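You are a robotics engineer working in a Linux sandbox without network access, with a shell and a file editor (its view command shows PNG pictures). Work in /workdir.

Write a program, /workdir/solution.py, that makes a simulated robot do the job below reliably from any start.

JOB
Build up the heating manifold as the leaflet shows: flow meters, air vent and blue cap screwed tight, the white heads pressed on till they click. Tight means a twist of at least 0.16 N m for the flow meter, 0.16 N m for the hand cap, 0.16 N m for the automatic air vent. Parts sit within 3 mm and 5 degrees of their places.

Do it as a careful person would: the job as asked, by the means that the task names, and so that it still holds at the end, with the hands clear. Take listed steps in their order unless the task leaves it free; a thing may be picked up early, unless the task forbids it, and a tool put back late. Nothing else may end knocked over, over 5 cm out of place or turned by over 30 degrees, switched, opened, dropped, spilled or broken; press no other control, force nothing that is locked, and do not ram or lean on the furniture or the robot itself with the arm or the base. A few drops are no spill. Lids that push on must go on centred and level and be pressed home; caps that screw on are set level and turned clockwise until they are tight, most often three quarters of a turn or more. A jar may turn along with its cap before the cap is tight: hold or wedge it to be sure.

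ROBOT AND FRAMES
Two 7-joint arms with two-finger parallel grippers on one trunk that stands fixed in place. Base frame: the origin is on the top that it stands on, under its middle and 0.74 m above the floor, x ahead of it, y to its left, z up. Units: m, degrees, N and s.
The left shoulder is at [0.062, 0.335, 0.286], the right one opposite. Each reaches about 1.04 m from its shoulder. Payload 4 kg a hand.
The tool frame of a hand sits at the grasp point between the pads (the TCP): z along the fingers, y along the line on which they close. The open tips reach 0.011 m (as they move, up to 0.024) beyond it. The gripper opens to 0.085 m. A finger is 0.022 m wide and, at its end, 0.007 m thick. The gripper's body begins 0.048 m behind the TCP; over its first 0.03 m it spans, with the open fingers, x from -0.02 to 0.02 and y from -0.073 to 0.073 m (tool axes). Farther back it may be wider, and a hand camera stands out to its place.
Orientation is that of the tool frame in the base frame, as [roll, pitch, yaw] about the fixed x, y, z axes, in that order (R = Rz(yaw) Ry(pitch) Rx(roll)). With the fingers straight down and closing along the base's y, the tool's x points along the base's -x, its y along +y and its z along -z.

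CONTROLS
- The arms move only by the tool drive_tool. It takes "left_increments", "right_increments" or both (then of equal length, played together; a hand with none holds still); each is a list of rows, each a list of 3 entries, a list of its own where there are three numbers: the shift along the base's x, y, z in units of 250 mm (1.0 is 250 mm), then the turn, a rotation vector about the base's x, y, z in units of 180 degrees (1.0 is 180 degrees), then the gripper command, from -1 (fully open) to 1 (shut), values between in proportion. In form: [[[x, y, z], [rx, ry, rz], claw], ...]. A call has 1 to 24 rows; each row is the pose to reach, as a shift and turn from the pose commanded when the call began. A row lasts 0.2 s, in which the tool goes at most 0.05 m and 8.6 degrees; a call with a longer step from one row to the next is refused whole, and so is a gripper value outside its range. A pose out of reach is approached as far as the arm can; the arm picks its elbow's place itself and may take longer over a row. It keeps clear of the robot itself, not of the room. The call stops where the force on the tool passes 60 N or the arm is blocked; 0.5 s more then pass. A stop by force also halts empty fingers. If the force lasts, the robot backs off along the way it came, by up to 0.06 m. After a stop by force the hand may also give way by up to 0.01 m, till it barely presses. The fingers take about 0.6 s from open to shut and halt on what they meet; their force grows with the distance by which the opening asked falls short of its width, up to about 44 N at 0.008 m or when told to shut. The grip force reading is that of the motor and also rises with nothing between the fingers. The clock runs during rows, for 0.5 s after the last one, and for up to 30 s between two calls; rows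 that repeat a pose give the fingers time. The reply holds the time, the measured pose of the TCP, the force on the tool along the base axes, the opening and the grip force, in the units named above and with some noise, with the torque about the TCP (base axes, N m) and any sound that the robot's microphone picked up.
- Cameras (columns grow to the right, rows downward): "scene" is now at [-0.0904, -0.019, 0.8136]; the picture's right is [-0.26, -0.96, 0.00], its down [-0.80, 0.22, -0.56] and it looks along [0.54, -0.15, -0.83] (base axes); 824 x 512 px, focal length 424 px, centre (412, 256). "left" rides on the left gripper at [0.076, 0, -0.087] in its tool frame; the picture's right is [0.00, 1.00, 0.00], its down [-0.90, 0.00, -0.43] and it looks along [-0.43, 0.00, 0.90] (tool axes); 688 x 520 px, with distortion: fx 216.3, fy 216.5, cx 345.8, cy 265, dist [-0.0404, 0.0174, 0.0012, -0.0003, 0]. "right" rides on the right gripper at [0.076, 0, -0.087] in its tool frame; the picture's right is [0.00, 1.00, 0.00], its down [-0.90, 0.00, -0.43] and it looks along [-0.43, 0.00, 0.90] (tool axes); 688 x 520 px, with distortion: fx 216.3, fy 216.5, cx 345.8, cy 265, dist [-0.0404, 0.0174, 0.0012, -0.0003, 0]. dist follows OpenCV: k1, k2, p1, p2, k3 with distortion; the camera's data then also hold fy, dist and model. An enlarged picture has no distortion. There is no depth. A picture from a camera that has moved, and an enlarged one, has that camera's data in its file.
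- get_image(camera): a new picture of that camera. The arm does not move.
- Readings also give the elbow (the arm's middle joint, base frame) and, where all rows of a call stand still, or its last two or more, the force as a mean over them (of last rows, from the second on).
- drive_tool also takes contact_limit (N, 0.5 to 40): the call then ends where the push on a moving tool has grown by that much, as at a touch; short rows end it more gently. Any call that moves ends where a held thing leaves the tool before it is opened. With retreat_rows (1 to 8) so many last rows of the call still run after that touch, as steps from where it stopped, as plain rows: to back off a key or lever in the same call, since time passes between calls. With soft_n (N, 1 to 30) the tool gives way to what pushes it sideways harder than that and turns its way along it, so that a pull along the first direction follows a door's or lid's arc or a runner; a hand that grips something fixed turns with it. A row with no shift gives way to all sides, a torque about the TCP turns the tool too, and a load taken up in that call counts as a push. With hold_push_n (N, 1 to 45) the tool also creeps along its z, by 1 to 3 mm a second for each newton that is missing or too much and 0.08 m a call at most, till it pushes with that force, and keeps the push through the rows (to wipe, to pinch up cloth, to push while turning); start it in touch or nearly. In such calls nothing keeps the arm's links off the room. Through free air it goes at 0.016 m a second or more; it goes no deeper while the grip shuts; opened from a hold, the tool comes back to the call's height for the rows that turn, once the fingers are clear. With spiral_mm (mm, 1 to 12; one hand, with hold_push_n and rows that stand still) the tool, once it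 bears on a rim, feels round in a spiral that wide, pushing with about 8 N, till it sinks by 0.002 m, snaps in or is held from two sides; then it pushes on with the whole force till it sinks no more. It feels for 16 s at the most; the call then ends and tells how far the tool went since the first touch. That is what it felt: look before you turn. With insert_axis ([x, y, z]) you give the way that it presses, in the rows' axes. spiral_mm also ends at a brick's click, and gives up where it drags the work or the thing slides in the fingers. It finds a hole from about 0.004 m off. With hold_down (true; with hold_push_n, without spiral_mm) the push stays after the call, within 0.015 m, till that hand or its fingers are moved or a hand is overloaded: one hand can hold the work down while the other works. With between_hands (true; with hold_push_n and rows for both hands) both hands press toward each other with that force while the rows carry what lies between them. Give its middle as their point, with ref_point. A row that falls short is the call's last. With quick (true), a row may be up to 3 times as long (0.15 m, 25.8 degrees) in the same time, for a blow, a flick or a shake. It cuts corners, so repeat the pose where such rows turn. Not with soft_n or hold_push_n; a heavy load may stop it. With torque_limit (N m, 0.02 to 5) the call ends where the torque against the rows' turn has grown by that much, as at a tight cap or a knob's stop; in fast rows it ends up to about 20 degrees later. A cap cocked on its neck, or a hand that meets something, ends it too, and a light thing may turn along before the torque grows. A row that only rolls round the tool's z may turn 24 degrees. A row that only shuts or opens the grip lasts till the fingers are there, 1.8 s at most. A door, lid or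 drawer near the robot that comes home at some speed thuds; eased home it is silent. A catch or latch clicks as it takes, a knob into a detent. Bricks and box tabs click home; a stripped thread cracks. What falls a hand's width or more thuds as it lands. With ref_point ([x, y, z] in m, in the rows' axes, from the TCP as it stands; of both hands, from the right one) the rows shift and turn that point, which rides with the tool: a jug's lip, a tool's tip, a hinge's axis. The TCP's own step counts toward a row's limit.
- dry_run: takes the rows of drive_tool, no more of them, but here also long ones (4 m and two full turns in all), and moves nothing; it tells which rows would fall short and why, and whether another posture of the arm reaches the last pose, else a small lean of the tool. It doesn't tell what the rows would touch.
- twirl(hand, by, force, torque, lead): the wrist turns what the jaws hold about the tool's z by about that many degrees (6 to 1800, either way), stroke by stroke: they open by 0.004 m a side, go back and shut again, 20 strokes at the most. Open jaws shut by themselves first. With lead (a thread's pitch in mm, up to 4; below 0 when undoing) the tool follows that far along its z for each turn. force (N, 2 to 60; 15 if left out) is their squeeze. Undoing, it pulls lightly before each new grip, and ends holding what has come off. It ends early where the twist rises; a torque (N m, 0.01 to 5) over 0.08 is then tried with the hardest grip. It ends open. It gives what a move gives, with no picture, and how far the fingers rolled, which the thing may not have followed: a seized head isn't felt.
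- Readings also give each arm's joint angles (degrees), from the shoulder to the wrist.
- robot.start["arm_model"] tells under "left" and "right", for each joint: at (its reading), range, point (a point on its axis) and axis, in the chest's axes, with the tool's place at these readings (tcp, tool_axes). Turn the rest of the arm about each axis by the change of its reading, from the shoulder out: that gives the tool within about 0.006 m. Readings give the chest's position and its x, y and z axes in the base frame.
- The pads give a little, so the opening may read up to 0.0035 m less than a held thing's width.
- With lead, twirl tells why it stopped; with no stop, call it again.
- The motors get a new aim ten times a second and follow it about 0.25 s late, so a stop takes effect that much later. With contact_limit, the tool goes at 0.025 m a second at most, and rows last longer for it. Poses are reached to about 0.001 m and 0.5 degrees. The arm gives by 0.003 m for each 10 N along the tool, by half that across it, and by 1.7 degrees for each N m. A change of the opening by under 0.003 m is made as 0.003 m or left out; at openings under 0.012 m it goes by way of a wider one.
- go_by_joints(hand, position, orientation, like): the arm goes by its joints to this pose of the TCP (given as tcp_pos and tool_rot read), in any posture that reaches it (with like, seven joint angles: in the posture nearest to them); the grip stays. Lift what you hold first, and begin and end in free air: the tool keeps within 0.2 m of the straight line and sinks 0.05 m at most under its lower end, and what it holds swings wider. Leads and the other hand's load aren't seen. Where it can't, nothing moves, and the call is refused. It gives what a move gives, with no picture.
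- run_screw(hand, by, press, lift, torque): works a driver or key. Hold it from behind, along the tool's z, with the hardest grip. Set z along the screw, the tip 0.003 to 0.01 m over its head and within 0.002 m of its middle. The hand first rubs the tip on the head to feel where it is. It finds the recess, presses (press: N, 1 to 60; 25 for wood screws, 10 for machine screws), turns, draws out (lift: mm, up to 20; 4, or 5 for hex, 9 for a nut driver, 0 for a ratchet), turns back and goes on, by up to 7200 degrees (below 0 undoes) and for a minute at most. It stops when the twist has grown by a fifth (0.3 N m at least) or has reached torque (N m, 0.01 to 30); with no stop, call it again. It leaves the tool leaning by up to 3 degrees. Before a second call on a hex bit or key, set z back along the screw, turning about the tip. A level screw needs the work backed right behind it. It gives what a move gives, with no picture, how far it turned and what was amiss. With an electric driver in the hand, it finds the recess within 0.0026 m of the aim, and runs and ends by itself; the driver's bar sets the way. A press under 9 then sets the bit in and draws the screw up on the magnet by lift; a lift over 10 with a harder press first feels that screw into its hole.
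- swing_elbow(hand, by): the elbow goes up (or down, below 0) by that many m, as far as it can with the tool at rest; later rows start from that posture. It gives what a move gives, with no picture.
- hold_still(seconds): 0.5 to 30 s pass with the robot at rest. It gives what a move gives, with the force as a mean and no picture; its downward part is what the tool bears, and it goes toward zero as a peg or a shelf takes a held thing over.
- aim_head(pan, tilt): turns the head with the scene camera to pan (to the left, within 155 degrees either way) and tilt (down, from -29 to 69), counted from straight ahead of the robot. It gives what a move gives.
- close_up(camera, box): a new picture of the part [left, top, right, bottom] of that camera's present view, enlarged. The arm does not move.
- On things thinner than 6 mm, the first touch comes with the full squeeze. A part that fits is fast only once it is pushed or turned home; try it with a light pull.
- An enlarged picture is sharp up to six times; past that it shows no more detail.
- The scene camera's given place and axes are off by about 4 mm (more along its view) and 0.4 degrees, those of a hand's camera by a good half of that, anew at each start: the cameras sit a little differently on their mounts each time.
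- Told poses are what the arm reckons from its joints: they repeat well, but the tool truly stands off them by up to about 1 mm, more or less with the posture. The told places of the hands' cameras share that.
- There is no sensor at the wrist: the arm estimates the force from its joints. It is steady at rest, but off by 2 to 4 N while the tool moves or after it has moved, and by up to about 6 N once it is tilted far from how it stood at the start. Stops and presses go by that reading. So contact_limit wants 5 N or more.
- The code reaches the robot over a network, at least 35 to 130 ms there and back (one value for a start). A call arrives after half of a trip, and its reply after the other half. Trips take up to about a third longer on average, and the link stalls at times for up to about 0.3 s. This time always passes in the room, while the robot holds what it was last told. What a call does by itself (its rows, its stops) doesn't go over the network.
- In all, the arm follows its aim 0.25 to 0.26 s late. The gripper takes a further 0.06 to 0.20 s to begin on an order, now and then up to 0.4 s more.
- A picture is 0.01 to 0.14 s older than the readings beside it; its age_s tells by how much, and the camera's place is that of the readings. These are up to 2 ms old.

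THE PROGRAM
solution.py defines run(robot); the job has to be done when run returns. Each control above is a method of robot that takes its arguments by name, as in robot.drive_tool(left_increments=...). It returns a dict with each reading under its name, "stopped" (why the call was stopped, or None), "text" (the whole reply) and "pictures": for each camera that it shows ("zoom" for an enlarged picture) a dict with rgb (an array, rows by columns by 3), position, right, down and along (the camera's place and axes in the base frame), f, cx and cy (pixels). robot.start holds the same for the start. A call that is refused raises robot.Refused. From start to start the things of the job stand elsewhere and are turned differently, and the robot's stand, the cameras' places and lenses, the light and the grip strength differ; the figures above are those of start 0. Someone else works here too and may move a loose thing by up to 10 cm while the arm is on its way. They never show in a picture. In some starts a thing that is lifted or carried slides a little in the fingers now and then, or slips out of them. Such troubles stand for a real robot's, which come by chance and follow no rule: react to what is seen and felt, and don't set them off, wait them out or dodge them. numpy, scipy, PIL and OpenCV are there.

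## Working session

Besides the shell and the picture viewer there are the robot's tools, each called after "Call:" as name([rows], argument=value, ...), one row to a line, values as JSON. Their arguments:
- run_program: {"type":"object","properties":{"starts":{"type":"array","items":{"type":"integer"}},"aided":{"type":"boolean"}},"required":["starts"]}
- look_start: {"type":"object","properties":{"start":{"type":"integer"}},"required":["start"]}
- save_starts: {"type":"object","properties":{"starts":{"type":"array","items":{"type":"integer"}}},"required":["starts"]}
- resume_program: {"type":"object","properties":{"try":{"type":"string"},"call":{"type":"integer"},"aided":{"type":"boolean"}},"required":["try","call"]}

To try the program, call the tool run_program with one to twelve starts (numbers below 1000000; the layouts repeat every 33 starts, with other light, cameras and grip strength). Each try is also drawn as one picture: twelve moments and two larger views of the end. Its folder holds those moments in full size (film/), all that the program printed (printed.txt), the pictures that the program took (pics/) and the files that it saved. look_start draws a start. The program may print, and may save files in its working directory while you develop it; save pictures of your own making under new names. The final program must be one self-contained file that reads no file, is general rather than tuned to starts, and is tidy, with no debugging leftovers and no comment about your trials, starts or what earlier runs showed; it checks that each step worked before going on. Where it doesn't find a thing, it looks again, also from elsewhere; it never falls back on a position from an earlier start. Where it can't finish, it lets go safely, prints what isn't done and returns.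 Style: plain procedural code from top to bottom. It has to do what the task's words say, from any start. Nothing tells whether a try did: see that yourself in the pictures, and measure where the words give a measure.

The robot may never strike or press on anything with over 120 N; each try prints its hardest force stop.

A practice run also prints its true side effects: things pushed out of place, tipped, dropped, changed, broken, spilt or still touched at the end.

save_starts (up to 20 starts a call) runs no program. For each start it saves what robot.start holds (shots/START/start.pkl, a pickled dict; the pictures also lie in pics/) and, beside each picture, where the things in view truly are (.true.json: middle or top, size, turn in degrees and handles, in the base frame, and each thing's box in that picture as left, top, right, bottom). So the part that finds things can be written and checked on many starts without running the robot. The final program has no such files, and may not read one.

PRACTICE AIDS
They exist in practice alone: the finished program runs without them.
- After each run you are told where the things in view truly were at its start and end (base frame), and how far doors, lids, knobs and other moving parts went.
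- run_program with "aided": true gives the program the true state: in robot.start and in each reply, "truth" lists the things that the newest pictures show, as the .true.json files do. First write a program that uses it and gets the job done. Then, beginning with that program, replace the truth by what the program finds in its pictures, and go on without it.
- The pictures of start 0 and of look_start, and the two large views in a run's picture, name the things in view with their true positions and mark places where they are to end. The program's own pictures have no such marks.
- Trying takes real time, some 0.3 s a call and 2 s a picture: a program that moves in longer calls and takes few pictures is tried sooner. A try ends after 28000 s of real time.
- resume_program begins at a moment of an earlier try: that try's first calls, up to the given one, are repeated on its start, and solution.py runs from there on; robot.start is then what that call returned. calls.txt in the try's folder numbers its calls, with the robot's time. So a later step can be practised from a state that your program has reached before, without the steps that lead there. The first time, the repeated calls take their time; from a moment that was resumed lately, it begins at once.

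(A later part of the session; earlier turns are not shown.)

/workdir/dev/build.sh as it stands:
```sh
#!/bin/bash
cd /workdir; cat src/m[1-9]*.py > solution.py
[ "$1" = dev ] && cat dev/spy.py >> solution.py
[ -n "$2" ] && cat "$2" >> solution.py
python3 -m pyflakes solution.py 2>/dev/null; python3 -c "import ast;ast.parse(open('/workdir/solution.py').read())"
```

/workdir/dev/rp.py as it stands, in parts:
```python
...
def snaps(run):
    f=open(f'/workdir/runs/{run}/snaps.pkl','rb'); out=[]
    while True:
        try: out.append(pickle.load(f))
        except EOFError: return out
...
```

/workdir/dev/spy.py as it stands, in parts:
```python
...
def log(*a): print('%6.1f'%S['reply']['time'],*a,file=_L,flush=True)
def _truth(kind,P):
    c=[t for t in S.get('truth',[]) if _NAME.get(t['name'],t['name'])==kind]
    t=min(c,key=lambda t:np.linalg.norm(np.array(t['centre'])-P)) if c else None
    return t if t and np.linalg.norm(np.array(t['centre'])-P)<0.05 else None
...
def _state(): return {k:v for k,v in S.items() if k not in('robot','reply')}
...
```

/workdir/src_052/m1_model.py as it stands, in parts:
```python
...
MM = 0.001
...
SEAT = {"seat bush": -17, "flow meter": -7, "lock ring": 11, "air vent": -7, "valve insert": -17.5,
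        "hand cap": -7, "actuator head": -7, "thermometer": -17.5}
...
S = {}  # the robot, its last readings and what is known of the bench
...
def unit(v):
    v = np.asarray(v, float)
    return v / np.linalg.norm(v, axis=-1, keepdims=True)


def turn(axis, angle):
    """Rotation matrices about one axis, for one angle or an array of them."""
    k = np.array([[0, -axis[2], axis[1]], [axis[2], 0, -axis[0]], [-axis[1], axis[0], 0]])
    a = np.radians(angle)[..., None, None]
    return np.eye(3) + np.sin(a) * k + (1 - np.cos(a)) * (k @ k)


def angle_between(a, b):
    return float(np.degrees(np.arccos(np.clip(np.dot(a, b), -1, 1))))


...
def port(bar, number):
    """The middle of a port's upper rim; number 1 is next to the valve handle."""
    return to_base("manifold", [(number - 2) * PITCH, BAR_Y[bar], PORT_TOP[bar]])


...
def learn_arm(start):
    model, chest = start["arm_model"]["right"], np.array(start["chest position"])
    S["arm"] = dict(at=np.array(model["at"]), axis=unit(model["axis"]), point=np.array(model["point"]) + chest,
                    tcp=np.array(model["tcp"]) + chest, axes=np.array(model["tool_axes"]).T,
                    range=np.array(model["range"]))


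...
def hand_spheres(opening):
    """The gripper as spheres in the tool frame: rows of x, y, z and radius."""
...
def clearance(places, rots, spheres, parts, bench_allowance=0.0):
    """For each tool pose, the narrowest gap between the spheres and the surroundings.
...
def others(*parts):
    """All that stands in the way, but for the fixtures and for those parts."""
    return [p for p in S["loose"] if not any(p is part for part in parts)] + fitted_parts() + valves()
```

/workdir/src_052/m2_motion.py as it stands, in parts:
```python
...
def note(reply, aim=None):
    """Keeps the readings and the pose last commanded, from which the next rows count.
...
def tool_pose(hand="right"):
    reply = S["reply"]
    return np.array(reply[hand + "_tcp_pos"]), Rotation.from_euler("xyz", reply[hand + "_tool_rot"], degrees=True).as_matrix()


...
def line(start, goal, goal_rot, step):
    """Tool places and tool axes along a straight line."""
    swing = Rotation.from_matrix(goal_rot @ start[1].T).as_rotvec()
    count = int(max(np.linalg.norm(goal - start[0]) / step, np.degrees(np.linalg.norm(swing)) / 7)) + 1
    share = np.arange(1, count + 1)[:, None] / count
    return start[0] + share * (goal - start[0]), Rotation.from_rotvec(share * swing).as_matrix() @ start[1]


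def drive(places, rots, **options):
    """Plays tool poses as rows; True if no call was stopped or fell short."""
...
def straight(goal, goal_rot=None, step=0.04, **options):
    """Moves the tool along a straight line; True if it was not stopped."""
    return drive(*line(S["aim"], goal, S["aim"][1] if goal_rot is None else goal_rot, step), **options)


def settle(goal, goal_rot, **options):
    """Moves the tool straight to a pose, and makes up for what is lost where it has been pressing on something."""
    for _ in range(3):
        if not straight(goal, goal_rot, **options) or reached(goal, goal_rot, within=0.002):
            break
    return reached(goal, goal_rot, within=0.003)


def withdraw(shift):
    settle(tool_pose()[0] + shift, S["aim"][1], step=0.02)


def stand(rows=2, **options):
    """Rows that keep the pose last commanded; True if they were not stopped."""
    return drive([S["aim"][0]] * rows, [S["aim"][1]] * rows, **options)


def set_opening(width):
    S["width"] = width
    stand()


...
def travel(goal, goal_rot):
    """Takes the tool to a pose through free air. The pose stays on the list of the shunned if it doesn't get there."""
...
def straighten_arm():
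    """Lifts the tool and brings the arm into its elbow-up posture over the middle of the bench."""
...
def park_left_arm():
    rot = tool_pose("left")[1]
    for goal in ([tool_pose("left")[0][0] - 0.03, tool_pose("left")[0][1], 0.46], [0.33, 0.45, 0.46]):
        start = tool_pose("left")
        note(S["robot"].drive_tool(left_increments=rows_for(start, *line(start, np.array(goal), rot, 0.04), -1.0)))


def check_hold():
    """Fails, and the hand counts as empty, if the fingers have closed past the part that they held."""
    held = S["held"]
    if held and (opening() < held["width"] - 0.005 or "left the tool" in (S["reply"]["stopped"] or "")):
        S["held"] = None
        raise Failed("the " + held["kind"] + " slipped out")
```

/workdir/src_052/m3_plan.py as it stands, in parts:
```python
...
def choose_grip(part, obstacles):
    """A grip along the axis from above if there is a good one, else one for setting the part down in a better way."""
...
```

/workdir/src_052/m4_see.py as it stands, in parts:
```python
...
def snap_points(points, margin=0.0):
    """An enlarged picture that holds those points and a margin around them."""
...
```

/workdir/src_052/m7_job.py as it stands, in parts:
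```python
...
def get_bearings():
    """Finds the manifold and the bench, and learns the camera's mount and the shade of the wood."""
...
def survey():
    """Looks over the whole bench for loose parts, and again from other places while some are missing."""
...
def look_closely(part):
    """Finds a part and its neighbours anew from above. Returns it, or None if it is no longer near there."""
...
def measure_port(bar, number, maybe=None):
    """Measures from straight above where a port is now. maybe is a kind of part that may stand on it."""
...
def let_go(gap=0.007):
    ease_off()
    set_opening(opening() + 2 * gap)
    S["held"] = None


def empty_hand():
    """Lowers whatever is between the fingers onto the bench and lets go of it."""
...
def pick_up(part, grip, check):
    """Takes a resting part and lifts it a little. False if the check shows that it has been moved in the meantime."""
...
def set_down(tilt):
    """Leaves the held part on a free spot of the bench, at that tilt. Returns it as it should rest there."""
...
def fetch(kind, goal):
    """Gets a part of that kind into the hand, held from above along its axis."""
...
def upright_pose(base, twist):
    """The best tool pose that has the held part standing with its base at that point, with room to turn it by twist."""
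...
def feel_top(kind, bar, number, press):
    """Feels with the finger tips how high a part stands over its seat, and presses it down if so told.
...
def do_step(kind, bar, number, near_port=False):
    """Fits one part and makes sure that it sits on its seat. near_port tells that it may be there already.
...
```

```bash
cd /workdir && cat > dev/t_z.py <<'E'
exec(open('/workdir/dev/rp.py').read())
for run in sorted(os.listdir('/workdir/runs')):
    if not os.path.exists(f'/workdir/runs/{run}/snaps.pkl') or int(run[:3])<34: continue
    sn=snaps(run)
    if not sn or len(sn[-1]['S']['done'])<15: continue
    z=[[(t['centre'][2],t.get('tilt')) for t in s['S'].get('truth',[]) if t['name']=='actuator head' and t['centre'][2]>0.08] for s in sn[-2:]]
    L=open(f'/workdir/runs/{run}/log.txt').read()
    print(run,z[-1],'snaps',L.count('snap'),re.findall(r"felt \('actuator head', 'blue', (\d)\) (\[.*\])",L))
E
python3 dev/t_z.py | cut -c1-260; grep -h "snap" runs/051_start21/log.txt | cut -c1-220
```

```text
034_start11 [(0.097, 1), (0.097, 0)] snaps 2 [('1', '[1.3 1.1]'), ('3', '[1.7 1.1]')]
034_start14 [(0.097, 2), (0.097, 0)] snaps 2 [('1', '[2.5 0.5]'), ('3', '[0.4 0.3]')]
034_start17 [(0.097, 0), (0.097, 0)] snaps 2 [('1', '[0.3 0.1]'), ('3', '[0.2 0.1]')]
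034_start3 [(0.097, 0), (0.097, 0)] snaps 2 [('1', '[-0.1 -0.2]'), ('3', '[ 0.  -0.1]')]
034_start8 [(0.097, 0), (0.097, 2)] snaps 2 [('1', '[-0.1 -0.2]'), ('3', '[0.5 0.2]')]
034_start9 [(0.097, 0), (0.097, 0)] snaps 2 [('1', '[0.7 0.5]'), ('3', '[0.7 0.6]')]
038_start10 [(0.097, 0), (0.097, 1)] snaps 2 [('1', '[1.4 0.3]'), ('3', '[ 0.  -0.1]')]
038_start13 [(0.097, 0), (0.098, 4)] snaps 2 [('1', '[1.7 0.8]'), ('3', '[-8.2 -8.2]'), ('3', '[-0.4 -0.6]')]
038_start15 [(0.097, 0), (0.097, 0)] snaps 2 [('1', '[0.5 0.3]'), ('3', '[-8.1 -8.1]'), ('3', '[0.4 0.3]')]
038_start2 [(0.097, 0), (0.097, 0)] snaps 2 [('1', '[ 0.1 -0.1]'), ('3', '[ 0.  -0.1]')]
038_start4 [(0.097, 0), (0.097, 0)] snaps 2 [('1', '[-0.4 -0.5]'), ('3', '[-0.4 -0.5]')]
038_start5 [(0.098, 3), (0.097, 1)] snaps 2 [('1', '[1.  0.4]'), ('3', '[2.1 0.7]')]
038_start6 [(0.097, 0), (0.097, 1)] snaps 2 [('1', '[2.2 0.3]'), ('3', '[ 0.1 -0.1]')]
042_start16 [(0.097, 1)] snaps 2 [('1', '[0.3 0.2]'), ('3', '[2.6 0.5]')]
042_start18 [(0.098, 2), (0.097, 1)] snaps 2 [('1', '[1.5 0.4]'), ('3', '[1.7 0.8]')]
042_start19 [(0.097, 0), (0.097, 0)] snaps 2 [('1', '[-0.1 -0.2]'), ('3', '[-0.2 -0.3]')]
042_start20 [(0.097, 0), (0.097, 1)] snaps 2 [('1', '[ 0.  -0.1]'), ('3', '[0.2 0. ]')]
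042_start22 [(0.098, 2), (0.097, 0)] snaps 2 [('1', '[1.5 0.8]'), ('3', '[0.1 0. ]')]
042_start23 [(0.097, 0), (0.097, 1)] snaps 2 [('1', '[2. 0.]'), ('3', '[ 0.  -0.1]')]
044_start16 [(0.097, 1)] snaps 0 [('1', '[-8. -8.]')]
045_start16 [(0.097, 1)] snaps 0 [('1', '[-7.7 -7.7]')]
046_start16 [(0.097, 1)] snaps 0 []
047_start16 [(0.097, 0), (0.097, 1)] snaps 1 [('1', '[ 0.1 -0.1]'), ('1', '[0.1 0.1]'), ('1', '[0.1 0. ]')]
048_start16 [(0.097, 1)] snaps 0 [('3', '[0.6 0.6]')]
049_start24 [(0.097, 0), (0.097, 0)] snaps 2 [('1', '[0.3 0.1]'), ('3', '[0.2 0.1]'), ('1', '[0.2 0.2]'), ('1', '[0.4 0.3]'), ('3', '[0.4 0.4]'), ('3', '[0.3 0.2]'), ('1', '[0.4 0.4]'), ('1', '[0.2 0.1]'), ('3', '[0.3 0.3]'), ('3', '[0.3 0.2]')]
049_start26 [(0.097, 0), (0.097, 2)] snaps 2 [('1', '[ 0.  -0.1]'), ('3', '[0.5 0.2]'), ('1', '[-0.3 -0.3]'), ('1', '[-0.3 -0.4]'), ('3', '[0.6 0.6]'), ('3', '[0.4 0. ]'), ('1', '[-0.1 -0.1]'), ('1', '[-0.3 -0.4]'), ('3', '[0.4 0.4]'), ('3', '[ 0.3 -0.1]')]
051_start21 [(0.097, 0), (0.097, 0)] snaps 2 [('1', '[ 0.  -0.1]'), ('3', '[0.2 0.1]'), ('1', '[0.1 0.1]'), ('1', '[ 0.  -0.1]'), ('3', '[0.1 0.1]'), ('3', '[0.1 0. ]'), ('1', '[-0.1 -0.1]'), ('1', '[ 0.  -0.1]'), ('3', '[0.2 0.2]'), ('3', '[0.2 0.1]')]
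1775.8    #657 drive hold_pu=40 [ 409.  -260.6  117. ] F [-10.0, 1.6, 39.2] w 0.0376  ['heard: snap']
1878.3    #707 drive hold_pu=40 [ 525.4 -260.6  117.5] F [-13.0, 0.0, 39.3] w 0.0376  ['heard: snap']
```

```bash
cd /workdir && cat > dev/t_tilt.py <<'E'
exec(open('/workdir/dev/rp.py').read())
from collections import Counter,defaultdict
tot=defaultdict(Counter); off=defaultdict(list)
for run in sorted(os.listdir('/workdir/runs')):
    if not os.path.exists(f'/workdir/runs/{run}/snaps.pkl') or int(run[:3])<int(sys.argv[1]) or run[:3] in('044','045','046','047','048'): continue
    sn=snaps(run)
    if not sn or len(sn[-1]['S']['done'])<15: continue
    last={}; hist=defaultdict(list)
    for s in sn:
        T=s['S'].get('truth',[]); m=[t for t in T if t['name']=='heating manifold']
        if not m: continue
        for t in T:
            if t['centre'][2]>0.07 and t is not m[0]:
                d=(np.array(t['centre'])-m[0]['centre'])[:2]
                key=(t['name'],int(round((d[0]+0.006)/0.058))+2,d[1]>0)
                if np.hypot(d[0]+0.006-(key[1]-2)*0.058,abs(d[1])-0.04)<0.012:
                    last[key]=t.get('tilt')
                    if not hist[key] or hist[key][-1][1]!=t.get('tilt'): hist[key].append((s['n'],t.get('tilt')))
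    for k,v in last.items(): tot[k[0]][v]+=1
    print(run,{k[:2]:v for k,v in hist.items() if max(min(x[1],180-x[1]) for x in v[-3:])>=2 and k[0]!='dial thermometer' or k[0]=='dial thermometer' and v[-1][1]>=2})
for k,v in tot.items(): print(k,sorted(v.items()))
E
python3 dev/t_tilt.py 34 | cut -c1-330
```

```text
034_start11 {}
034_start14 {('actuator head', 1): [(100, 0), (101, 2)]}
034_start17 {}
034_start3 {}
034_start8 {('actuator head', 3): [(115, 0), (116, 2)]}
034_start9 {}
038_start10 {}
038_start13 {('actuator head', 1): [(96, 0), (97, 4)]}
038_start15 {}
038_start2 {}
038_start4 {}
038_start5 {('actuator head', 3): [(103, 0), (104, 3)]}
038_start6 {}
042_start16 {}
042_start18 {('actuator head', 3): [(100, 0), (101, 2)]}
042_start19 {('dial thermometer', 4): [(107, 2)]}
042_start20 {}
042_start22 {('actuator head', 1): [(94, 1), (95, 2)]}
042_start23 {}
049_start24 {('flow meter', 6): [(81, 100)]}
049_start26 {('flow meter', 2): [(80, 3), (81, 0)], ('actuator head', 3): [(140, 0), (141, 2)]}
051_start21 {}
seat bush [(0, 64), (1, 2)]
flow meter [(0, 66), (100, 1)]
lock ring [(0, 66)]
valve insert [(0, 66)]
actuator head [(0, 29), (1, 8), (2, 5), (3, 1), (4, 1)]
dial thermometer [(0, 16), (1, 5), (2, 1)]
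hand cap [(0, 3)]
```

```bash
cd /workdir && show(){ echo "--- $1 head $2"; awk "/== \('actuator head', 'blue', $2\)/{f=1} f{print} f&&/felt \('actuator/{exit}" runs/$1/log.txt | awk '/over port/{g=1} g{print}' | cut -c1-170; }; show 038_start13 1; show 038_start5 3; show 042_start18 3; show 042_start22 1; show 049_start26 3; show 042_start19 1; show 042_start16 3
```

```text
--- 038_start13 head 1
1408.9 over port True in hand truth-est [ 0.4 -0.1 -0.1] tilt 0/0 pic 96
1408.9    #512 drive contact=7 [ 459.8 -159.3  124.5] F [-2.0, 0.5, 0.4] w 0.0378 touch 
1412.2    #513 drive hold_pu=40 [ 461.1 -159.4  118.5] F [-10.9, -1.7, 39.4] w 0.0378  ['heard: snap']
1414.4 pushed in False True base-port [ 2.4  0.4 -6.3]
1421.1    #520 drive contact=7 [ 461.3 -159.5  146.6] F [-2.8, 0.5, 0.5] w 0.0 touch 
1423.9    #521 drive contact=7 [ 461.5 -159.4  146.6] F [-3.0, 1.3, 0.8] w 0.0 touch 
1425.1    #522 drive hold_pu=31.499999999999996 [ 460.7 -159.   145.7] F [-12.8, -2.3, 32.0] w 0.0  
1429.2 felt ('actuator head', 'blue', 1) [1.7 0.8]
--- 038_start5 head 3
1391.9 over port True in hand truth-est [0.9 0.6 0.2] tilt 0/0 pic 103
1391.9    #517 drive contact=7 [ 576.5 -159.7  124.1] F [0.1, 1.7, 0.2] w 0.0374 touch 
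1394.9    #518 drive hold_pu=40 [ 577.3 -159.7  117.8] F [-12.1, -4.9, 39.6] w 0.0374  ['heard: snap']
1397.1 pushed in False True base-port [ 2.4  0.2 -7. ]
1404.3    #526 drive contact=7 [ 577.4 -159.5  147. ] F [-0.8, -0.2, 0.9] w 0.0 touch 
1407.0    #527 drive contact=7 [ 577.5 -159.5  147. ] F [-0.3, -0.1, 0.4] w 0.0 touch 
1408.2    #528 drive hold_pu=31.499999999999996 [ 577.  -158.9  146.3] F [-11.7, -3.4, 31.4] w 0.0  
1410.4    #529 drive hold_pu=45 [ 576.3 -159.   145.6] F [-17.6, -4.9, 44.7] w 0.0  
1415.3 felt ('actuator head', 'blue', 3) [2.1 0.7]
--- 042_start18 head 3
1441.6 over port True in hand truth-est [1.6 0.3 0.6] tilt 0/0 pic 100
1441.6    #551 drive contact=7 [ 575.5 -160.   124.1] F [1.9, 1.6, 1.1] w 0.0374 touch 
1444.6    #552 drive hold_pu=40 [ 575.6 -159.9  117.9] F [-10.8, -3.3, 38.8] w 0.0374  ['heard: snap']
1446.8 pushed in False True base-port [ 1.2  0.2 -6.7]
1454.0    #560 drive contact=7 [ 576.6 -159.1  146.6] F [1.1, 1.3, 1.0] w 0.0 touch 
1456.7    #561 drive contact=7 [ 576.6 -159.2  146.6] F [1.2, 1.8, 0.7] w 0.0 touch 
1458.0    #562 drive hold_pu=31.499999999999996 [ 575.6 -158.9  145.7] F [-10.2, -1.3, 31.1] w 0.0  
1462.0 felt ('actuator head', 'blue', 3) [1.7 0.8]
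--- 042_start22 head 1
1441.8 over port True in hand truth-est [ 1.2 -0.7  0.3] tilt 1/0 pic 94
1441.8    #512 drive contact=7 [ 517.1 -165.6  125.9] F [1.6, 1.6, 1.3] w 0.0374 touch 
1445.0    #513 drive hold_pu=40 [ 517.9 -165.3  119.4] F [-10.0, -0.6, 39.2] w 0.0371  ['heard: snap']
1447.2 pushed in False True base-port [ 1.7  1.2 -7.4]
1455.0    #521 drive contact=7 [ 518.7 -165.2  146.4] F [-0.1, 0.4, 0.0] w 0.0 touch 
1457.7    #522 drive contact=7 [ 518.8 -165.2  146.4] F [0.3, 0.5, 0.2] w 0.0 touch 
1459.0    #523 drive hold_pu=31.499999999999996 [ 517.8 -164.6  145.7] F [-9.4, -3.3, 30.9] w 0.0  
1463.0 felt ('actuator head', 'blue', 1) [1.5 0.8]
--- 049_start26 head 3
1875.3 over port True in hand truth-est [ 0.7  0.9 -0.3] tilt 0/0 pic 140
1875.3    #728 drive contact=7 [ 575.7 -159.3  124.1] F [1.7, -0.6, 0.7] w 0.0381 touch 
1878.4    #729 drive hold_pu=40 [ 577.  -159.5  116.1] F [-10.0, -6.2, 36.5] w 0.0381  ['heard: snap']
1880.6 pushed in False True base-port [ 2.  -0.1 -8.9]
1887.9    #737 drive contact=7 [ 577.9 -159.4  145.4] F [-0.2, -0.8, 0.9] w 0.0 touch 
1890.7    #738 drive hold_pu=31.499999999999996 [ 577.7 -159.2  145.1] F [-9.6, -4.2, 31.2] w 0.0  
1894.6 felt ('actuator head', 'blue', 3) [0.5 0.2]
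--- 042_start19 head 1
1346.3 over port True in hand truth-est [-0.5 -0.4 -0.1] tilt 0/0 pic 92
1346.3    #496 drive contact=7 [ 464.2 -156.3  123.8] F [2.4, -2.5, 0.5] w 0.0372 touch 
1349.3    #497 drive hold_pu=40 [ 463.9 -157.   118. ] F [-7.5, -9.1, 38.7] w 0.0372  ['heard: snap']
1351.5 pushed in False True base-port [ 0.3 -1.  -7.2]
1358.1    #504 drive contact=7 [ 464.1 -156.4  144.8] F [0.8, -1.3, 2.7] w 0.0 touch 
1360.8    #505 drive hold_pu=31.499999999999996 [ 464.1 -156.4  144.7] F [-6.5, -4.6, 30.4] w 0.0  
1364.6 felt ('actuator head', 'blue', 1) [-0.1 -0.2]
--- 042_start16 head 3
1479.0 over port True in hand truth-est [0.8 0.4 0.1] tilt 0/0 pic 100
1479.0    #538 drive contact=7 [ 526.7 -210.6  124.1] F [0.6, -0.2, 2.1] w 0.0372 touch 
1482.0    #539 drive hold_pu=40 [ 527.7 -210.3  118.5] F [-9.6, -3.7, 40.5] w 0.0372  ['heard: snap, pop']
1484.1 pushed in False True base-port [ 2.2  0.5 -6.3]
1490.2    #546 drive contact=7 [ 527.3 -210.4  147.6] F [0.3, -0.5, 2.7] w 0.0 touch 
1492.8    #547 drive contact=7 [ 527.7 -210.3  147.5] F [1.1, -0.7, 2.2] w 0.0 touch 
1494.0    #548 drive hold_pu=31.499999999999996 [ 527.3 -210.1  147.2] F [-8.6, -3.3, 31.2] w 0.0  
1496.1    #549 drive hold_pu=45 [ 524.4 -210.   145.4] F [-16.6, -4.8, 45.0] w 0.0  
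1500.2 felt ('actuator head', 'blue', 3) [2.6 0.5]
```

```bash
cd /workdir && cat > /tmp/xhead.py <<'E'
def _tilt(tag,P):
    snap_points(P+0.03*Z,0.04); t=_truth('actuator head',P+0.017*Z)
    return t and (t['tilt'],t['centre'][2])
def _run(robot):
    global _STEP
    S.update(robot=robot, held=None, width=0.0, loose=[], done=[], mount=np.zeros(6), manifold=None, whim=0.0, daring=0.0, shunned=[])
    S["lens"] = {key: robot.start["pictures"]["right"][key] for key in ("f", "cx", "cy")}
    note(robot.start); learn_arm(robot.start); park_left_arm(); straighten_arm(); get_bearings(); survey()
    _pickle.dump(_state(),open('state_00.pkl','wb'))
    kind='actuator head'; _STEP=(kind,'blue',3)
    do_step('valve insert','blue',3); _STEP=(kind,'blue',3); last=None
    for lean,off in [(0,0),(0,1),(0,1.7),(0,-1),(6,0),(6,1),(6,1.7),(6,-1),(12,0),(12,1),(12,1.7),(12,-1)]:
        try:
            measure_port('blue',3)
            if last is None: fetch(kind,port('blue',3))
            else:
                p=look_closely(last); pick_up(p,choose_grip(p,others(p)),False)
            P=port('blue',3); out=unit((P-S['arm']['point'][1])*[1,1,0])
            place,rot=upright_pose(P+SEAT[kind]*MM*Z,0); place=place+off*MM*out
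            travel(place+0.029*Z,rot); straight(place-0.002*Z,rot,step=0.003,contact_limit=7)
            F0=np.array(S['reply']['right_ft_force']); p0=tool_pose()[0]
            axis=-Z*np.cos(np.radians(lean))-out*np.sin(np.radians(lean))
            stand(8,hold_push_n=40,insert_axis=axis.tolist())
            F=np.array(S['reply']['right_ft_force']); p1,r1=tool_pose(); sn='snap' in S['reply']['text']
            a=_tilt('pushed',P); held=S['held']; let_go(0.005); b=_tilt('free',P); here=S['aim']
            first,lastz=feel_top(kind,'blue',3,True); c=_tilt('felt',P)
            log('TRIAL lean',lean,'off',off,'closing.out %.2f'%abs(rot[:,1]@out),'Fout %.1f Fz %.1f F0out %.1f'%(F@out,F[2],F0@out),'moved out %.1f'%((p1-p0)@out*1e3),'hand tilt %.1f'%angle_between(r1[:,2],-Z),'snap',sn,a,b,c,'felt %.1f %.1f'%(first*1e3,lastz*1e3))
            set_opening(0.05); settle(np.array([*here[0][:2],place[2]]),rot,step=0.005); set_opening(0); S['held']=held
            for _ in range(14):
                straight(S['aim'][0]+0.004*Z,step=0.002) 
                if tool_pose()[0][2]>place[2]+0.012: break
                S['aim']=(S['aim'][0],rot)
            withdraw(0.03*Z); check_hold()
            last=set_down(0)
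        except Exception as e: log('EXC',repr(e)); empty_hand(); break
E
dev/build.sh dev /tmp/xhead.py
```

```text
(no output)
```

Call:
run_program(starts=[29,30], aided=true)

```text
start 29: the program ran to its end; ended at 853 s after 517 calls; force stops 0; side effects: none; picture: runs/053_start29/film.png
truly, at the start (base frame, m): heating manifold middle [0.524, -0.12, 0.053], turned 0.0 degrees; seat bush middle [0.34, -0.064, 0.009], turned -26.0 degrees; lock ring middle [0.328, -0.127, 0.006], turned 89.0 degrees; valve insert middle [0.415, -0.348, 0.011], turned 52.0 degrees; seat bush middle [0.243, -0.135, 0.009], turned -148.0 degrees; lock ring middle [0.283, -0.267, 0.006], turned -66.0 degrees; valve insert middle [0.407, -0.251, 0.011], turned 139.0 degrees; seat bush middle [0.443, -0.293, 0.009], turned 131.0 degrees; lock ring middle [0.282, -0.352, 0.006], turned -81.0 degrees; valve insert middle [0.464, -0.243, 0.011], turned -47.0 degrees; dial thermometer middle [0.578, -0.315, 0.016], turned -11.0 degrees; flow meter middle [0.363, -0.299, 0.013], turned -86.0 degrees; flow meter middle [0.556, -0.251, 0.013], turned -7.0 degrees; flow meter middle [0.715, -0.118, 0.013], turned 81.0 degrees; actuator head middle [0.507, -0.341, 0.019], turned -124.0 degrees; actuator head middle [0.658, -0.249, 0.019], turned 149.0 degrees
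truly, at the end (base frame, m): heating manifold middle [0.517, -0.129, 0.053], turned -5.0 degrees; seat bush middle [0.34, -0.064, 0.009], turned -26.0 degrees; lock ring middle [0.328, -0.127, 0.006], turned 89.0 degrees; valve insert middle [0.415, -0.348, 0.011], turned 52.0 degrees; seat bush middle [0.243, -0.135, 0.009], turned -148.0 degrees; lock ring middle [0.283, -0.267, 0.006], turned -66.0 degrees; valve insert middle [0.407, -0.251, 0.011], turned 139.0 degrees; seat bush middle [0.443, -0.293, 0.009], turned 131.0 degrees; lock ring middle [0.282, -0.352, 0.006], turned -81.0 degrees; valve insert middle [0.565, -0.173, 0.073], turned -51.0 degrees; dial thermometer middle [0.578, -0.315, 0.016], turned -11.0 degrees; flow meter middle [0.363, -0.299, 0.013], turned -86.0 degrees; flow meter middle [0.556, -0.251, 0.013], turned -7.0 degrees; flow meter middle [0.715, -0.118, 0.013], turned 81.0 degrees; actuator head middle [0.497, -0.344, 0.024], turned -6.0 degrees; actuator head middle [0.658, -0.249, 0.019], turned 149.0 degrees

start 30: the program ran to its end; ended at 175 s after 81 calls; force stops 0; side effects: none; picture: runs/053_start30/film.png
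truly, at the start (base frame, m): heating manifold middle [0.474, -0.22, 0.053], turned 0.0 degrees; seat bush middle [0.403, -0.346, 0.009], turned 36.0 degrees; lock ring middle [0.41, -0.448, 0.006], turned 102.0 degrees; valve insert middle [0.637, -0.258, 0.011], turned 82.0 degrees; seat bush middle [0.301, -0.448, 0.009], turned -152.0 degrees; lock ring middle [0.199, -0.357, 0.006], turned 90.0 degrees; valve insert middle [0.648, -0.37, 0.011], turned 12.0 degrees; seat bush middle [0.286, -0.153, 0.009], turned 66.0 degrees; lock ring middle [0.194, -0.283, 0.006], turned -15.0 degrees; valve insert middle [0.679, -0.248, 0.011], turned -116.0 degrees; dial thermometer middle [0.661, -0.192, 0.016], turned 90.0 degrees; flow meter middle [0.515, -0.345, 0.013], turned -93.0 degrees; flow meter middle [0.46, -0.383, 0.013], turned -104.0 degrees; flow meter middle [0.226, -0.218, 0.013], turned -156.0 degrees; actuator head middle [0.582, -0.407, 0.019], turned -103.0 degrees; actuator head middle [0.285, -0.394, 0.019], turned 18.0 degrees
truly, at the end (base frame, m): heating manifold middle [0.474, -0.22, 0.053], turned 0.0 degrees; seat bush middle [0.403, -0.346, 0.009], turned 36.0 degrees; lock ring middle [0.41, -0.448, 0.006], turned 102.0 degrees; valve insert middle [0.527, -0.26, 0.073], turned 88.0 degrees; seat bush middle [0.301, -0.448, 0.009], turned -152.0 degrees; lock ring middle [0.199, -0.357, 0.006], turned 90.0 degrees; valve insert middle [0.648, -0.37, 0.011], turned 12.0 degrees; seat bush middle [0.286, -0.153, 0.009], turned 66.0 degrees; lock ring middle [0.194, -0.283, 0.006], turned -15.0 degrees; valve insert middle [0.679, -0.248, 0.011], turned -116.0 degrees; dial thermometer middle [0.661, -0.192, 0.016], turned 90.0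 degrees; flow meter middle [0.515, -0.345, 0.013], turned -93.0 degrees; flow meter middle [0.46, -0.383, 0.013], turned -104.0 degrees; flow meter middle [0.226, -0.218, 0.013], turned -156.0 degrees; actuator head middle [0.58, -0.399, 0.024], turned -139.0 degrees; actuator head middle [0.285, -0.394, 0.019], turned 18.0 degrees
```

```bash
cd /workdir; grep -E "TRIAL|EXC|FAILED" runs/053_start29/log.txt | cut -c1-230; tail -8 runs/053_start30/log.txt | cut -c1-200
```

```text
 188.2 TRIAL lean 0 off 0 closing.out 0.32 Fout -12.5 Fz 39.4 F0out 1.4 moved out 0.2 hand tilt 0.3 snap True (2, 0.098) (2, 0.098) (1, 0.097) felt 0.2 -0.4
 243.9 TRIAL lean 0 off 1 closing.out 0.32 Fout -12.3 Fz 39.0 F0out -1.0 moved out 0.4 hand tilt 0.6 snap True (4, 0.098) (4, 0.098) (2, 0.098) felt 1.4 0.2
 300.5 TRIAL lean 0 off 1.7 closing.out 0.32 Fout -13.9 Fz 39.8 F0out -0.5 moved out -0.1 hand tilt 0.3 snap True (4, 0.098) (4, 0.098) (2, 0.098) felt 1.1 -0.1
 357.8 TRIAL lean 0 off -1 closing.out 0.32 Fout -12.8 Fz 38.8 F0out -0.8 moved out -0.2 hand tilt 0.3 snap True (0, 0.097) (0, 0.097) (0, 0.097) felt -0.4 -0.5
 413.3 TRIAL lean 6 off 0 closing.out 0.32 Fout -9.3 Fz 40.5 F0out -0.3 moved out -1.2 hand tilt 0.7 snap True (0, 0.097) (0, 0.097) (0, 0.097) felt -0.6 -0.7
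 471.9 TRIAL lean 6 off 1 closing.out 0.32 Fout -12.6 Fz 41.0 F0out 0.0 moved out -1.3 hand tilt 0.9 snap True (0, 0.097) (0, 0.097) (0, 0.097) felt -0.5 -0.6
 528.2 TRIAL lean 6 off 1.7 closing.out 0.32 Fout -10.3 Fz 39.6 F0out -0.8 moved out -1.4 hand tilt 0.4 snap True (1, 0.097) (1, 0.097) (0, 0.097) felt -0.3 -0.6
 588.7 TRIAL lean 6 off -1 closing.out 0.31 Fout -8.8 Fz 40.2 F0out 1.3 moved out 0.2 hand tilt 1.1 snap True (0, 0.097) (0, 0.097) (0, 0.097) felt -0.6 -0.7
 657.8 TRIAL lean 12 off 0 closing.out 0.31 Fout -6.2 Fz 40.7 F0out 1.5 moved out -1.2 hand tilt 1.3 snap True (0, 0.097) (0, 0.097) (0, 0.097) felt -0.5 -0.6
 716.6 TRIAL lean 12 off 1 closing.out 0.31 Fout -5.2 Fz 39.3 F0out -0.6 moved out -1.6 hand tilt 1.3 snap True (0, 0.097) (0, 0.097) (0, 0.097) felt -0.5 -0.6
 773.5 TRIAL lean 12 off 1.7 closing.out 0.31 Fout -4.7 Fz 38.4 F0out -0.9 moved out -1.3 hand tilt 1.2 snap True (3, 0.098) (2, 0.098) (2, 0.097) felt 0.2 -0.1
 830.6 TRIAL lean 12 off -1 closing.out 0.31 Fout -1.6 Fz 39.6 F0out -0.9 moved out -0.6 hand tilt 1.3 snap True (0, 0.097) (0, 0.097) (0, 0.097) felt -0.4 -0.5
 157.6 set head@[-218.   90.] t0
 160.8 look head@[-218.   90.] t0 -> head@[-221.   87.] t0 m0.90 truth-est [ 0.2 -0.2  0. ] tilt 0/0 pic 22
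 160.8 grip then None w 38 cost 0.0 margin 32.1 gap 7 lean 0 call 74
 166.4    #77 drive contact=12 [ 578.5 -401.5   44.4] F [-2.1, 0.4, 1.0] w 0.0525  
 172.9 FAILED the actuator head slipped out call 79 pic 23
 172.9 EXC Failed('the actuator head slipped out')
 172.9    #80 drive  [ 578.5 -401.8   71.9] F [-1.5, -0.9, -0.1] w 0.0 stopped in row 2 (right hand): the held thing left the tool; the commanded pose is now the 
 175.0 end 1 cpu 43
```

```bash
cd /workdir && python3 - <<'E'
s=open('/tmp/xhead.py').read()
s=s.replace("for lean,off in [(0,0),(0,1),(0,1.7),(0,-1),(6,0),(6,1),(6,1.7),(6,-1),(12,0),(12,1),(12,1.7),(12,-1)]:","for lean,off,side in [(0,1.5,0),(0,2.5,0),(6,2.5,0),(6,-2,0),(6,0,1.5),(6,0,-1.5),(6,0,0),(6,1.2,1.2),(0,1,0)]:")
s=s.replace("place=place+off*MM*out","place=place+off*MM*out+side*MM*np.cross(Z,out)")
s=s.replace("            first,lastz=feel_top","""            j7=S['reply']['right_joint angles'][6]; r2=rot@turn(Z,-90 if j7>0 else 90); mid=np.array([*P[:2],place[2]+0.004])
            log('clear',clearance([mid],[r2],hand_spheres(0.048),others())*1e3)
            straight(mid); places,rots=line(S['aim'],mid,r2,0.01); drive(places,rots); set_opening(0); sq=_tilt('sq',P); Fs=S['reply']['right_ft_force']; set_opening(0.048); sq2=_tilt('sq',P); straight(mid,rot)
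            first,lastz=feel_top""")
s=s.replace("'snap',sn,a,b,c,","'snap',sn,b,'squeezed',sq,sq2,Fs,c,").replace("'off',off,","'off',off,side,")
open('/tmp/xhead2.py','w').write(s)
E
dev/build.sh dev /tmp/xhead2.py
```

```text
(no output)
```

Call:
run_program(starts=[29,31], aided=true)

```text
start 29: the program ran to its end; ended at 757 s after 465 calls; force stops 0; side effects: none; picture: runs/054_start29/film.png
truly, at the start (base frame, m): heating manifold middle [0.524, -0.12, 0.053], turned 0.0 degrees; seat bush middle [0.34, -0.064, 0.009], turned -26.0 degrees; lock ring middle [0.328, -0.127, 0.006], turned 89.0 degrees; valve insert middle [0.415, -0.348, 0.011], turned 52.0 degrees; seat bush middle [0.243, -0.135, 0.009], turned -148.0 degrees; lock ring middle [0.283, -0.267, 0.006], turned -66.0 degrees; valve insert middle [0.407, -0.251, 0.011], turned 139.0 degrees; seat bush middle [0.443, -0.293, 0.009], turned 131.0 degrees; lock ring middle [0.282, -0.352, 0.006], turned -81.0 degrees; valve insert middle [0.464, -0.243, 0.011], turned -47.0 degrees; dial thermometer middle [0.578, -0.315, 0.016], turned -11.0 degrees; flow meter middle [0.363, -0.299, 0.013], turned -86.0 degrees; flow meter middle [0.556, -0.251, 0.013], turned -7.0 degrees; flow meter middle [0.715, -0.118, 0.013], turned 81.0 degrees; actuator head middle [0.507, -0.341, 0.019], turned -124.0 degrees; actuator head middle [0.658, -0.249, 0.019], turned 149.0 degrees
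truly, at the end (base frame, m): heating manifold middle [0.52, -0.125, 0.053], turned -3.0 degrees; seat bush middle [0.34, -0.064, 0.009], turned -26.0 degrees; lock ring middle [0.328, -0.127, 0.006], turned 89.0 degrees; valve insert middle [0.415, -0.348, 0.011], turned 52.0 degrees; seat bush middle [0.243, -0.135, 0.009], turned -148.0 degrees; lock ring middle [0.283, -0.267, 0.006], turned -66.0 degrees; valve insert middle [0.407, -0.251, 0.011], turned 139.0 degrees; seat bush middle [0.443, -0.293, 0.009], turned 131.0 degrees; lock ring middle [0.282, -0.352, 0.006], turned -81.0 degrees; valve insert middle [0.57, -0.168, 0.073], turned -49.0 degrees; dial thermometer middle [0.578, -0.315, 0.016], turned -11.0 degrees; flow meter middle [0.363, -0.299, 0.013], turned -86.0 degrees; flow meter middle [0.556, -0.251, 0.013], turned -7.0 degrees; flow meter middle [0.715, -0.118, 0.013], turned 81.0 degrees; actuator head middle [0.496, -0.343, 0.024], turned -20.0 degrees; actuator head middle [0.658, -0.249, 0.019], turned 149.0 degrees

start 31: the program ran to its end; ended at 280 s after 160 calls; force stops 0; side effects: none; picture: runs/054_start31/film.png
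truly, at the start (base frame, m): heating manifold middle [0.524, -0.12, 0.053], turned 0.0 degrees; seat bush middle [0.296, -0.123, 0.009], turned -167.0 degrees; lock ring middle [0.244, -0.142, 0.006], turned 144.0 degrees; valve insert middle [0.596, -0.291, 0.011], turned 172.0 degrees; seat bush middle [0.525, -0.359, 0.009], turned 12.0 degrees; lock ring middle [0.376, -0.311, 0.006], turned -56.0 degrees; valve insert middle [0.465, -0.331, 0.011], turned -57.0 degrees; seat bush middle [0.617, -0.256, 0.009], turned 179.0 degrees; lock ring middle [0.255, -0.295, 0.006], turned 144.0 degrees; valve insert middle [0.322, -0.328, 0.011], turned 128.0 degrees; dial thermometer middle [0.79, -0.148, 0.016], turned -71.0 degrees; flow meter middle [0.269, -0.229, 0.013], turned -115.0 degrees; flow meter middle [0.353, -0.224, 0.013], turned -10.0 degrees; flow meter middle [0.699, -0.131, 0.013], turned -46.0 degrees; actuator head middle [0.532, -0.269, 0.019], turned 180.0 degrees; actuator head middle [0.693, -0.239, 0.019], turned 16.0 degrees
truly, at the end (base frame, m): heating manifold middle [0.525, -0.128, 0.053], turned -3.0 degrees; seat bush middle [0.296, -0.123, 0.009], turned -167.0 degrees; lock ring middle [0.244, -0.142, 0.006], turned 144.0 degrees; valve insert middle [0.575, -0.171, 0.073], turned 179.0 degrees; seat bush middle [0.525, -0.359, 0.009], turned 12.0 degrees; lock ring middle [0.376, -0.311, 0.006], turned -56.0 degrees; valve insert middle [0.465, -0.331, 0.011], turned -57.0 degrees; seat bush middle [0.619, -0.346, 0.009], turned -15.0 degrees; lock ring middle [0.255, -0.295, 0.006], turned 144.0 degrees; valve insert middle [0.322, -0.328, 0.011], turned 128.0 degrees; dial thermometer middle [0.79, -0.148, 0.016],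 turned -71.0 degrees; flow meter middle [0.269, -0.229, 0.013], turned -115.0 degrees; flow meter middle [0.353, -0.224, 0.013], turned -10.0 degrees; flow meter middle [0.701, -0.129, 0.013], turned -2.0 degrees; actuator head middle [0.717, -0.375, 0.019], turned -149.0 degrees; actuator head middle [0.693, -0.239, 0.019], turned 16.0 degrees
```

```bash
cd /workdir; grep -E "TRIAL|EXC|FAILED|clear" runs/054_start29/log.txt | cut -c1-250; echo; grep -E "TRIAL|EXC|FAILED|clear" runs/054_start31/log.txt | cut -c1-250;  tail -12 runs/054_start31/log.txt | cut -c1-200
```

```text
 172.4 clear [23.]
 194.0 TRIAL lean 0 off 1.5 0 closing.out 0.32 Fout -12.4 Fz 39.0 F0out -0.6 moved out 1.5 hand tilt 0.9 snap False (9, 0.099) squeezed (5, 0.099) (4, 0.099) [3.1, -2.2, 1.1] (2, 0.097) felt 1.8 0.0
 239.0 clear [23.3]
 273.4 TRIAL lean 0 off 2.5 0 closing.out 0.32 Fout -10.8 Fz 40.4 F0out -0.7 moved out 2.5 hand tilt 1.0 snap False (14, 0.1) squeezed (15, 0.1) (15, 0.1) [2.0, -1.1, 1.4] (17, 0.1) felt 6.3 5.7
 316.4 clear [23.6]
 336.6 TRIAL lean 6 off 2.5 0 closing.out 0.32 Fout -7.7 Fz 39.2 F0out -0.6 moved out -0.1 hand tilt 1.0 snap True (6, 0.098) squeezed (3, 0.098) (3, 0.098) [2.3, -1.4, -0.4] (2, 0.097) felt 1.2 -0.1
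 381.0 clear [23.3]
 401.2 TRIAL lean 6 off -2 0 closing.out 0.32 Fout -7.3 Fz 40.5 F0out 0.3 moved out 0.3 hand tilt 0.9 snap True (0, 0.097) squeezed (0, 0.097) (0, 0.097) [0.1, -1.7, 2.2] (0, 0.097) felt -0.3 -0.5
 448.7 clear [23.1]
 468.6 TRIAL lean 6 off 0 1.5 closing.out 0.32 Fout -9.1 Fz 39.7 F0out 1.1 moved out 0.2 hand tilt 0.9 snap False (1, 0.104) squeezed (2, 0.104) (2, 0.104) [0.7, -0.4, 1.8] (2, 0.097) felt 6.4 -0.2
 514.4 clear [23.1]
 534.9 TRIAL lean 6 off 0 -1.5 closing.out 0.32 Fout -8.7 Fz 40.2 F0out 1.6 moved out -0.7 hand tilt 0.8 snap True (0, 0.097) squeezed (0, 0.097) (0, 0.097) [-1.4, -0.3, 0.5] (0, 0.097) felt -0.5 -0.6
 580.0 clear [23.1]
 600.9 TRIAL lean 6 off 0 0 closing.out 0.32 Fout -10.2 Fz 40.4 F0out -1.3 moved out -0.8 hand tilt 0.4 snap True (0, 0.097) squeezed (0, 0.097) (0, 0.097) [0.6, -1.2, 0.8] (0, 0.097) felt -0.4 -0.5
 647.2 clear [22.8]
 668.0 TRIAL lean 6 off 1.2 1.2 closing.out 0.32 Fout -8.2 Fz 39.6 F0out 0.3 moved out -1.4 hand tilt 0.7 snap True (0, 0.097) squeezed (0, 0.097) (0, 0.097) [0.4, -0.4, 1.5] (0, 0.097) felt -0.5 -0.6
 714.6 clear [23.6]
 735.0 TRIAL lean 0 off 1 0 closing.out 0.32 Fout -13.9 Fz 39.1 F0out -0.2 moved out 0.3 hand tilt 0.6 snap True (5, 0.098) squeezed (3, 0.098) (3, 0.098) [2.9, 0.1, 1.5] (2, 0.097) felt 1.0 0.1

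 169.7 clear [23.]
 191.6 TRIAL lean 0 off 1.5 0 closing.out 0.15 Fout -9.5 Fz 37.9 F0out -0.1 moved out 3.2 hand tilt 1.3 snap False (10, 0.099) squeezed (6, 0.099) (6, 0.099) [3.3, -2.3, 3.4] (1, 0.097) felt 2.9 0.0
 247.6 clear [23.4]
 265.4 TRIAL lean 0 off 2.5 0 closing.out 0.13 Fout -8.9 Fz 39.1 F0out -0.4 moved out 2.6 hand tilt 0.9 snap False (12, 0.099) squeezed (28, 0.101) (28, 0.101) [-0.8, -1.1, 1.3] None felt -8.4 -8.4
 277.6 FAILED the actuator head slipped out call 158 pic 38
 277.6 EXC Failed('the actuator head slipped out')
 227.6 grip then None w 38 cost 0.0 margin 28.4 gap 7 lean 0 call 125
 231.4    #127 drive contact=12 [ 537.5 -268.9   44.6] F [-1.3, -2.3, 0.2] w 0.0514  
 237.0 picked True w 0.0381
 239.2    #131 drive contact=7 [ 578.1 -169.4  125.1] F [0.3, -2.3, 0.0] w 0.0381 touch 
 242.0    #132 drive hold_pu=40 insert_=[-0.0, -0.0, -1.0] [ 580.7 -168.9  119.5] F [-8.0, -4.1, 39.1] w 0.0381  
 247.6 clear [23.4]
 261.6    #148 drive contact=7 [ 575.3 -170.6  136.5] F [1.4, -0.6, 0.7] w 0.0  
 265.4 felt ('actuator head', 'blue', 3, True) [-8.4 -8.4]
 265.4 TRIAL lean 0 off 2.5 0 closing.out 0.13 Fout -8.9 Fz 39.1 F0out -0.4 moved out 2.6 hand tilt 0.9 snap False (12, 0.099) squeezed (28, 0.101) (28, 0.101) [-0.8, -1.1, 1.3] None felt -8.4 -8.4
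 277.6 FAILED the actuator head slipped out call 158 pic 38
 277.6 EXC Failed('the actuator head slipped out')
 280.0 end 1 cpu 39
```

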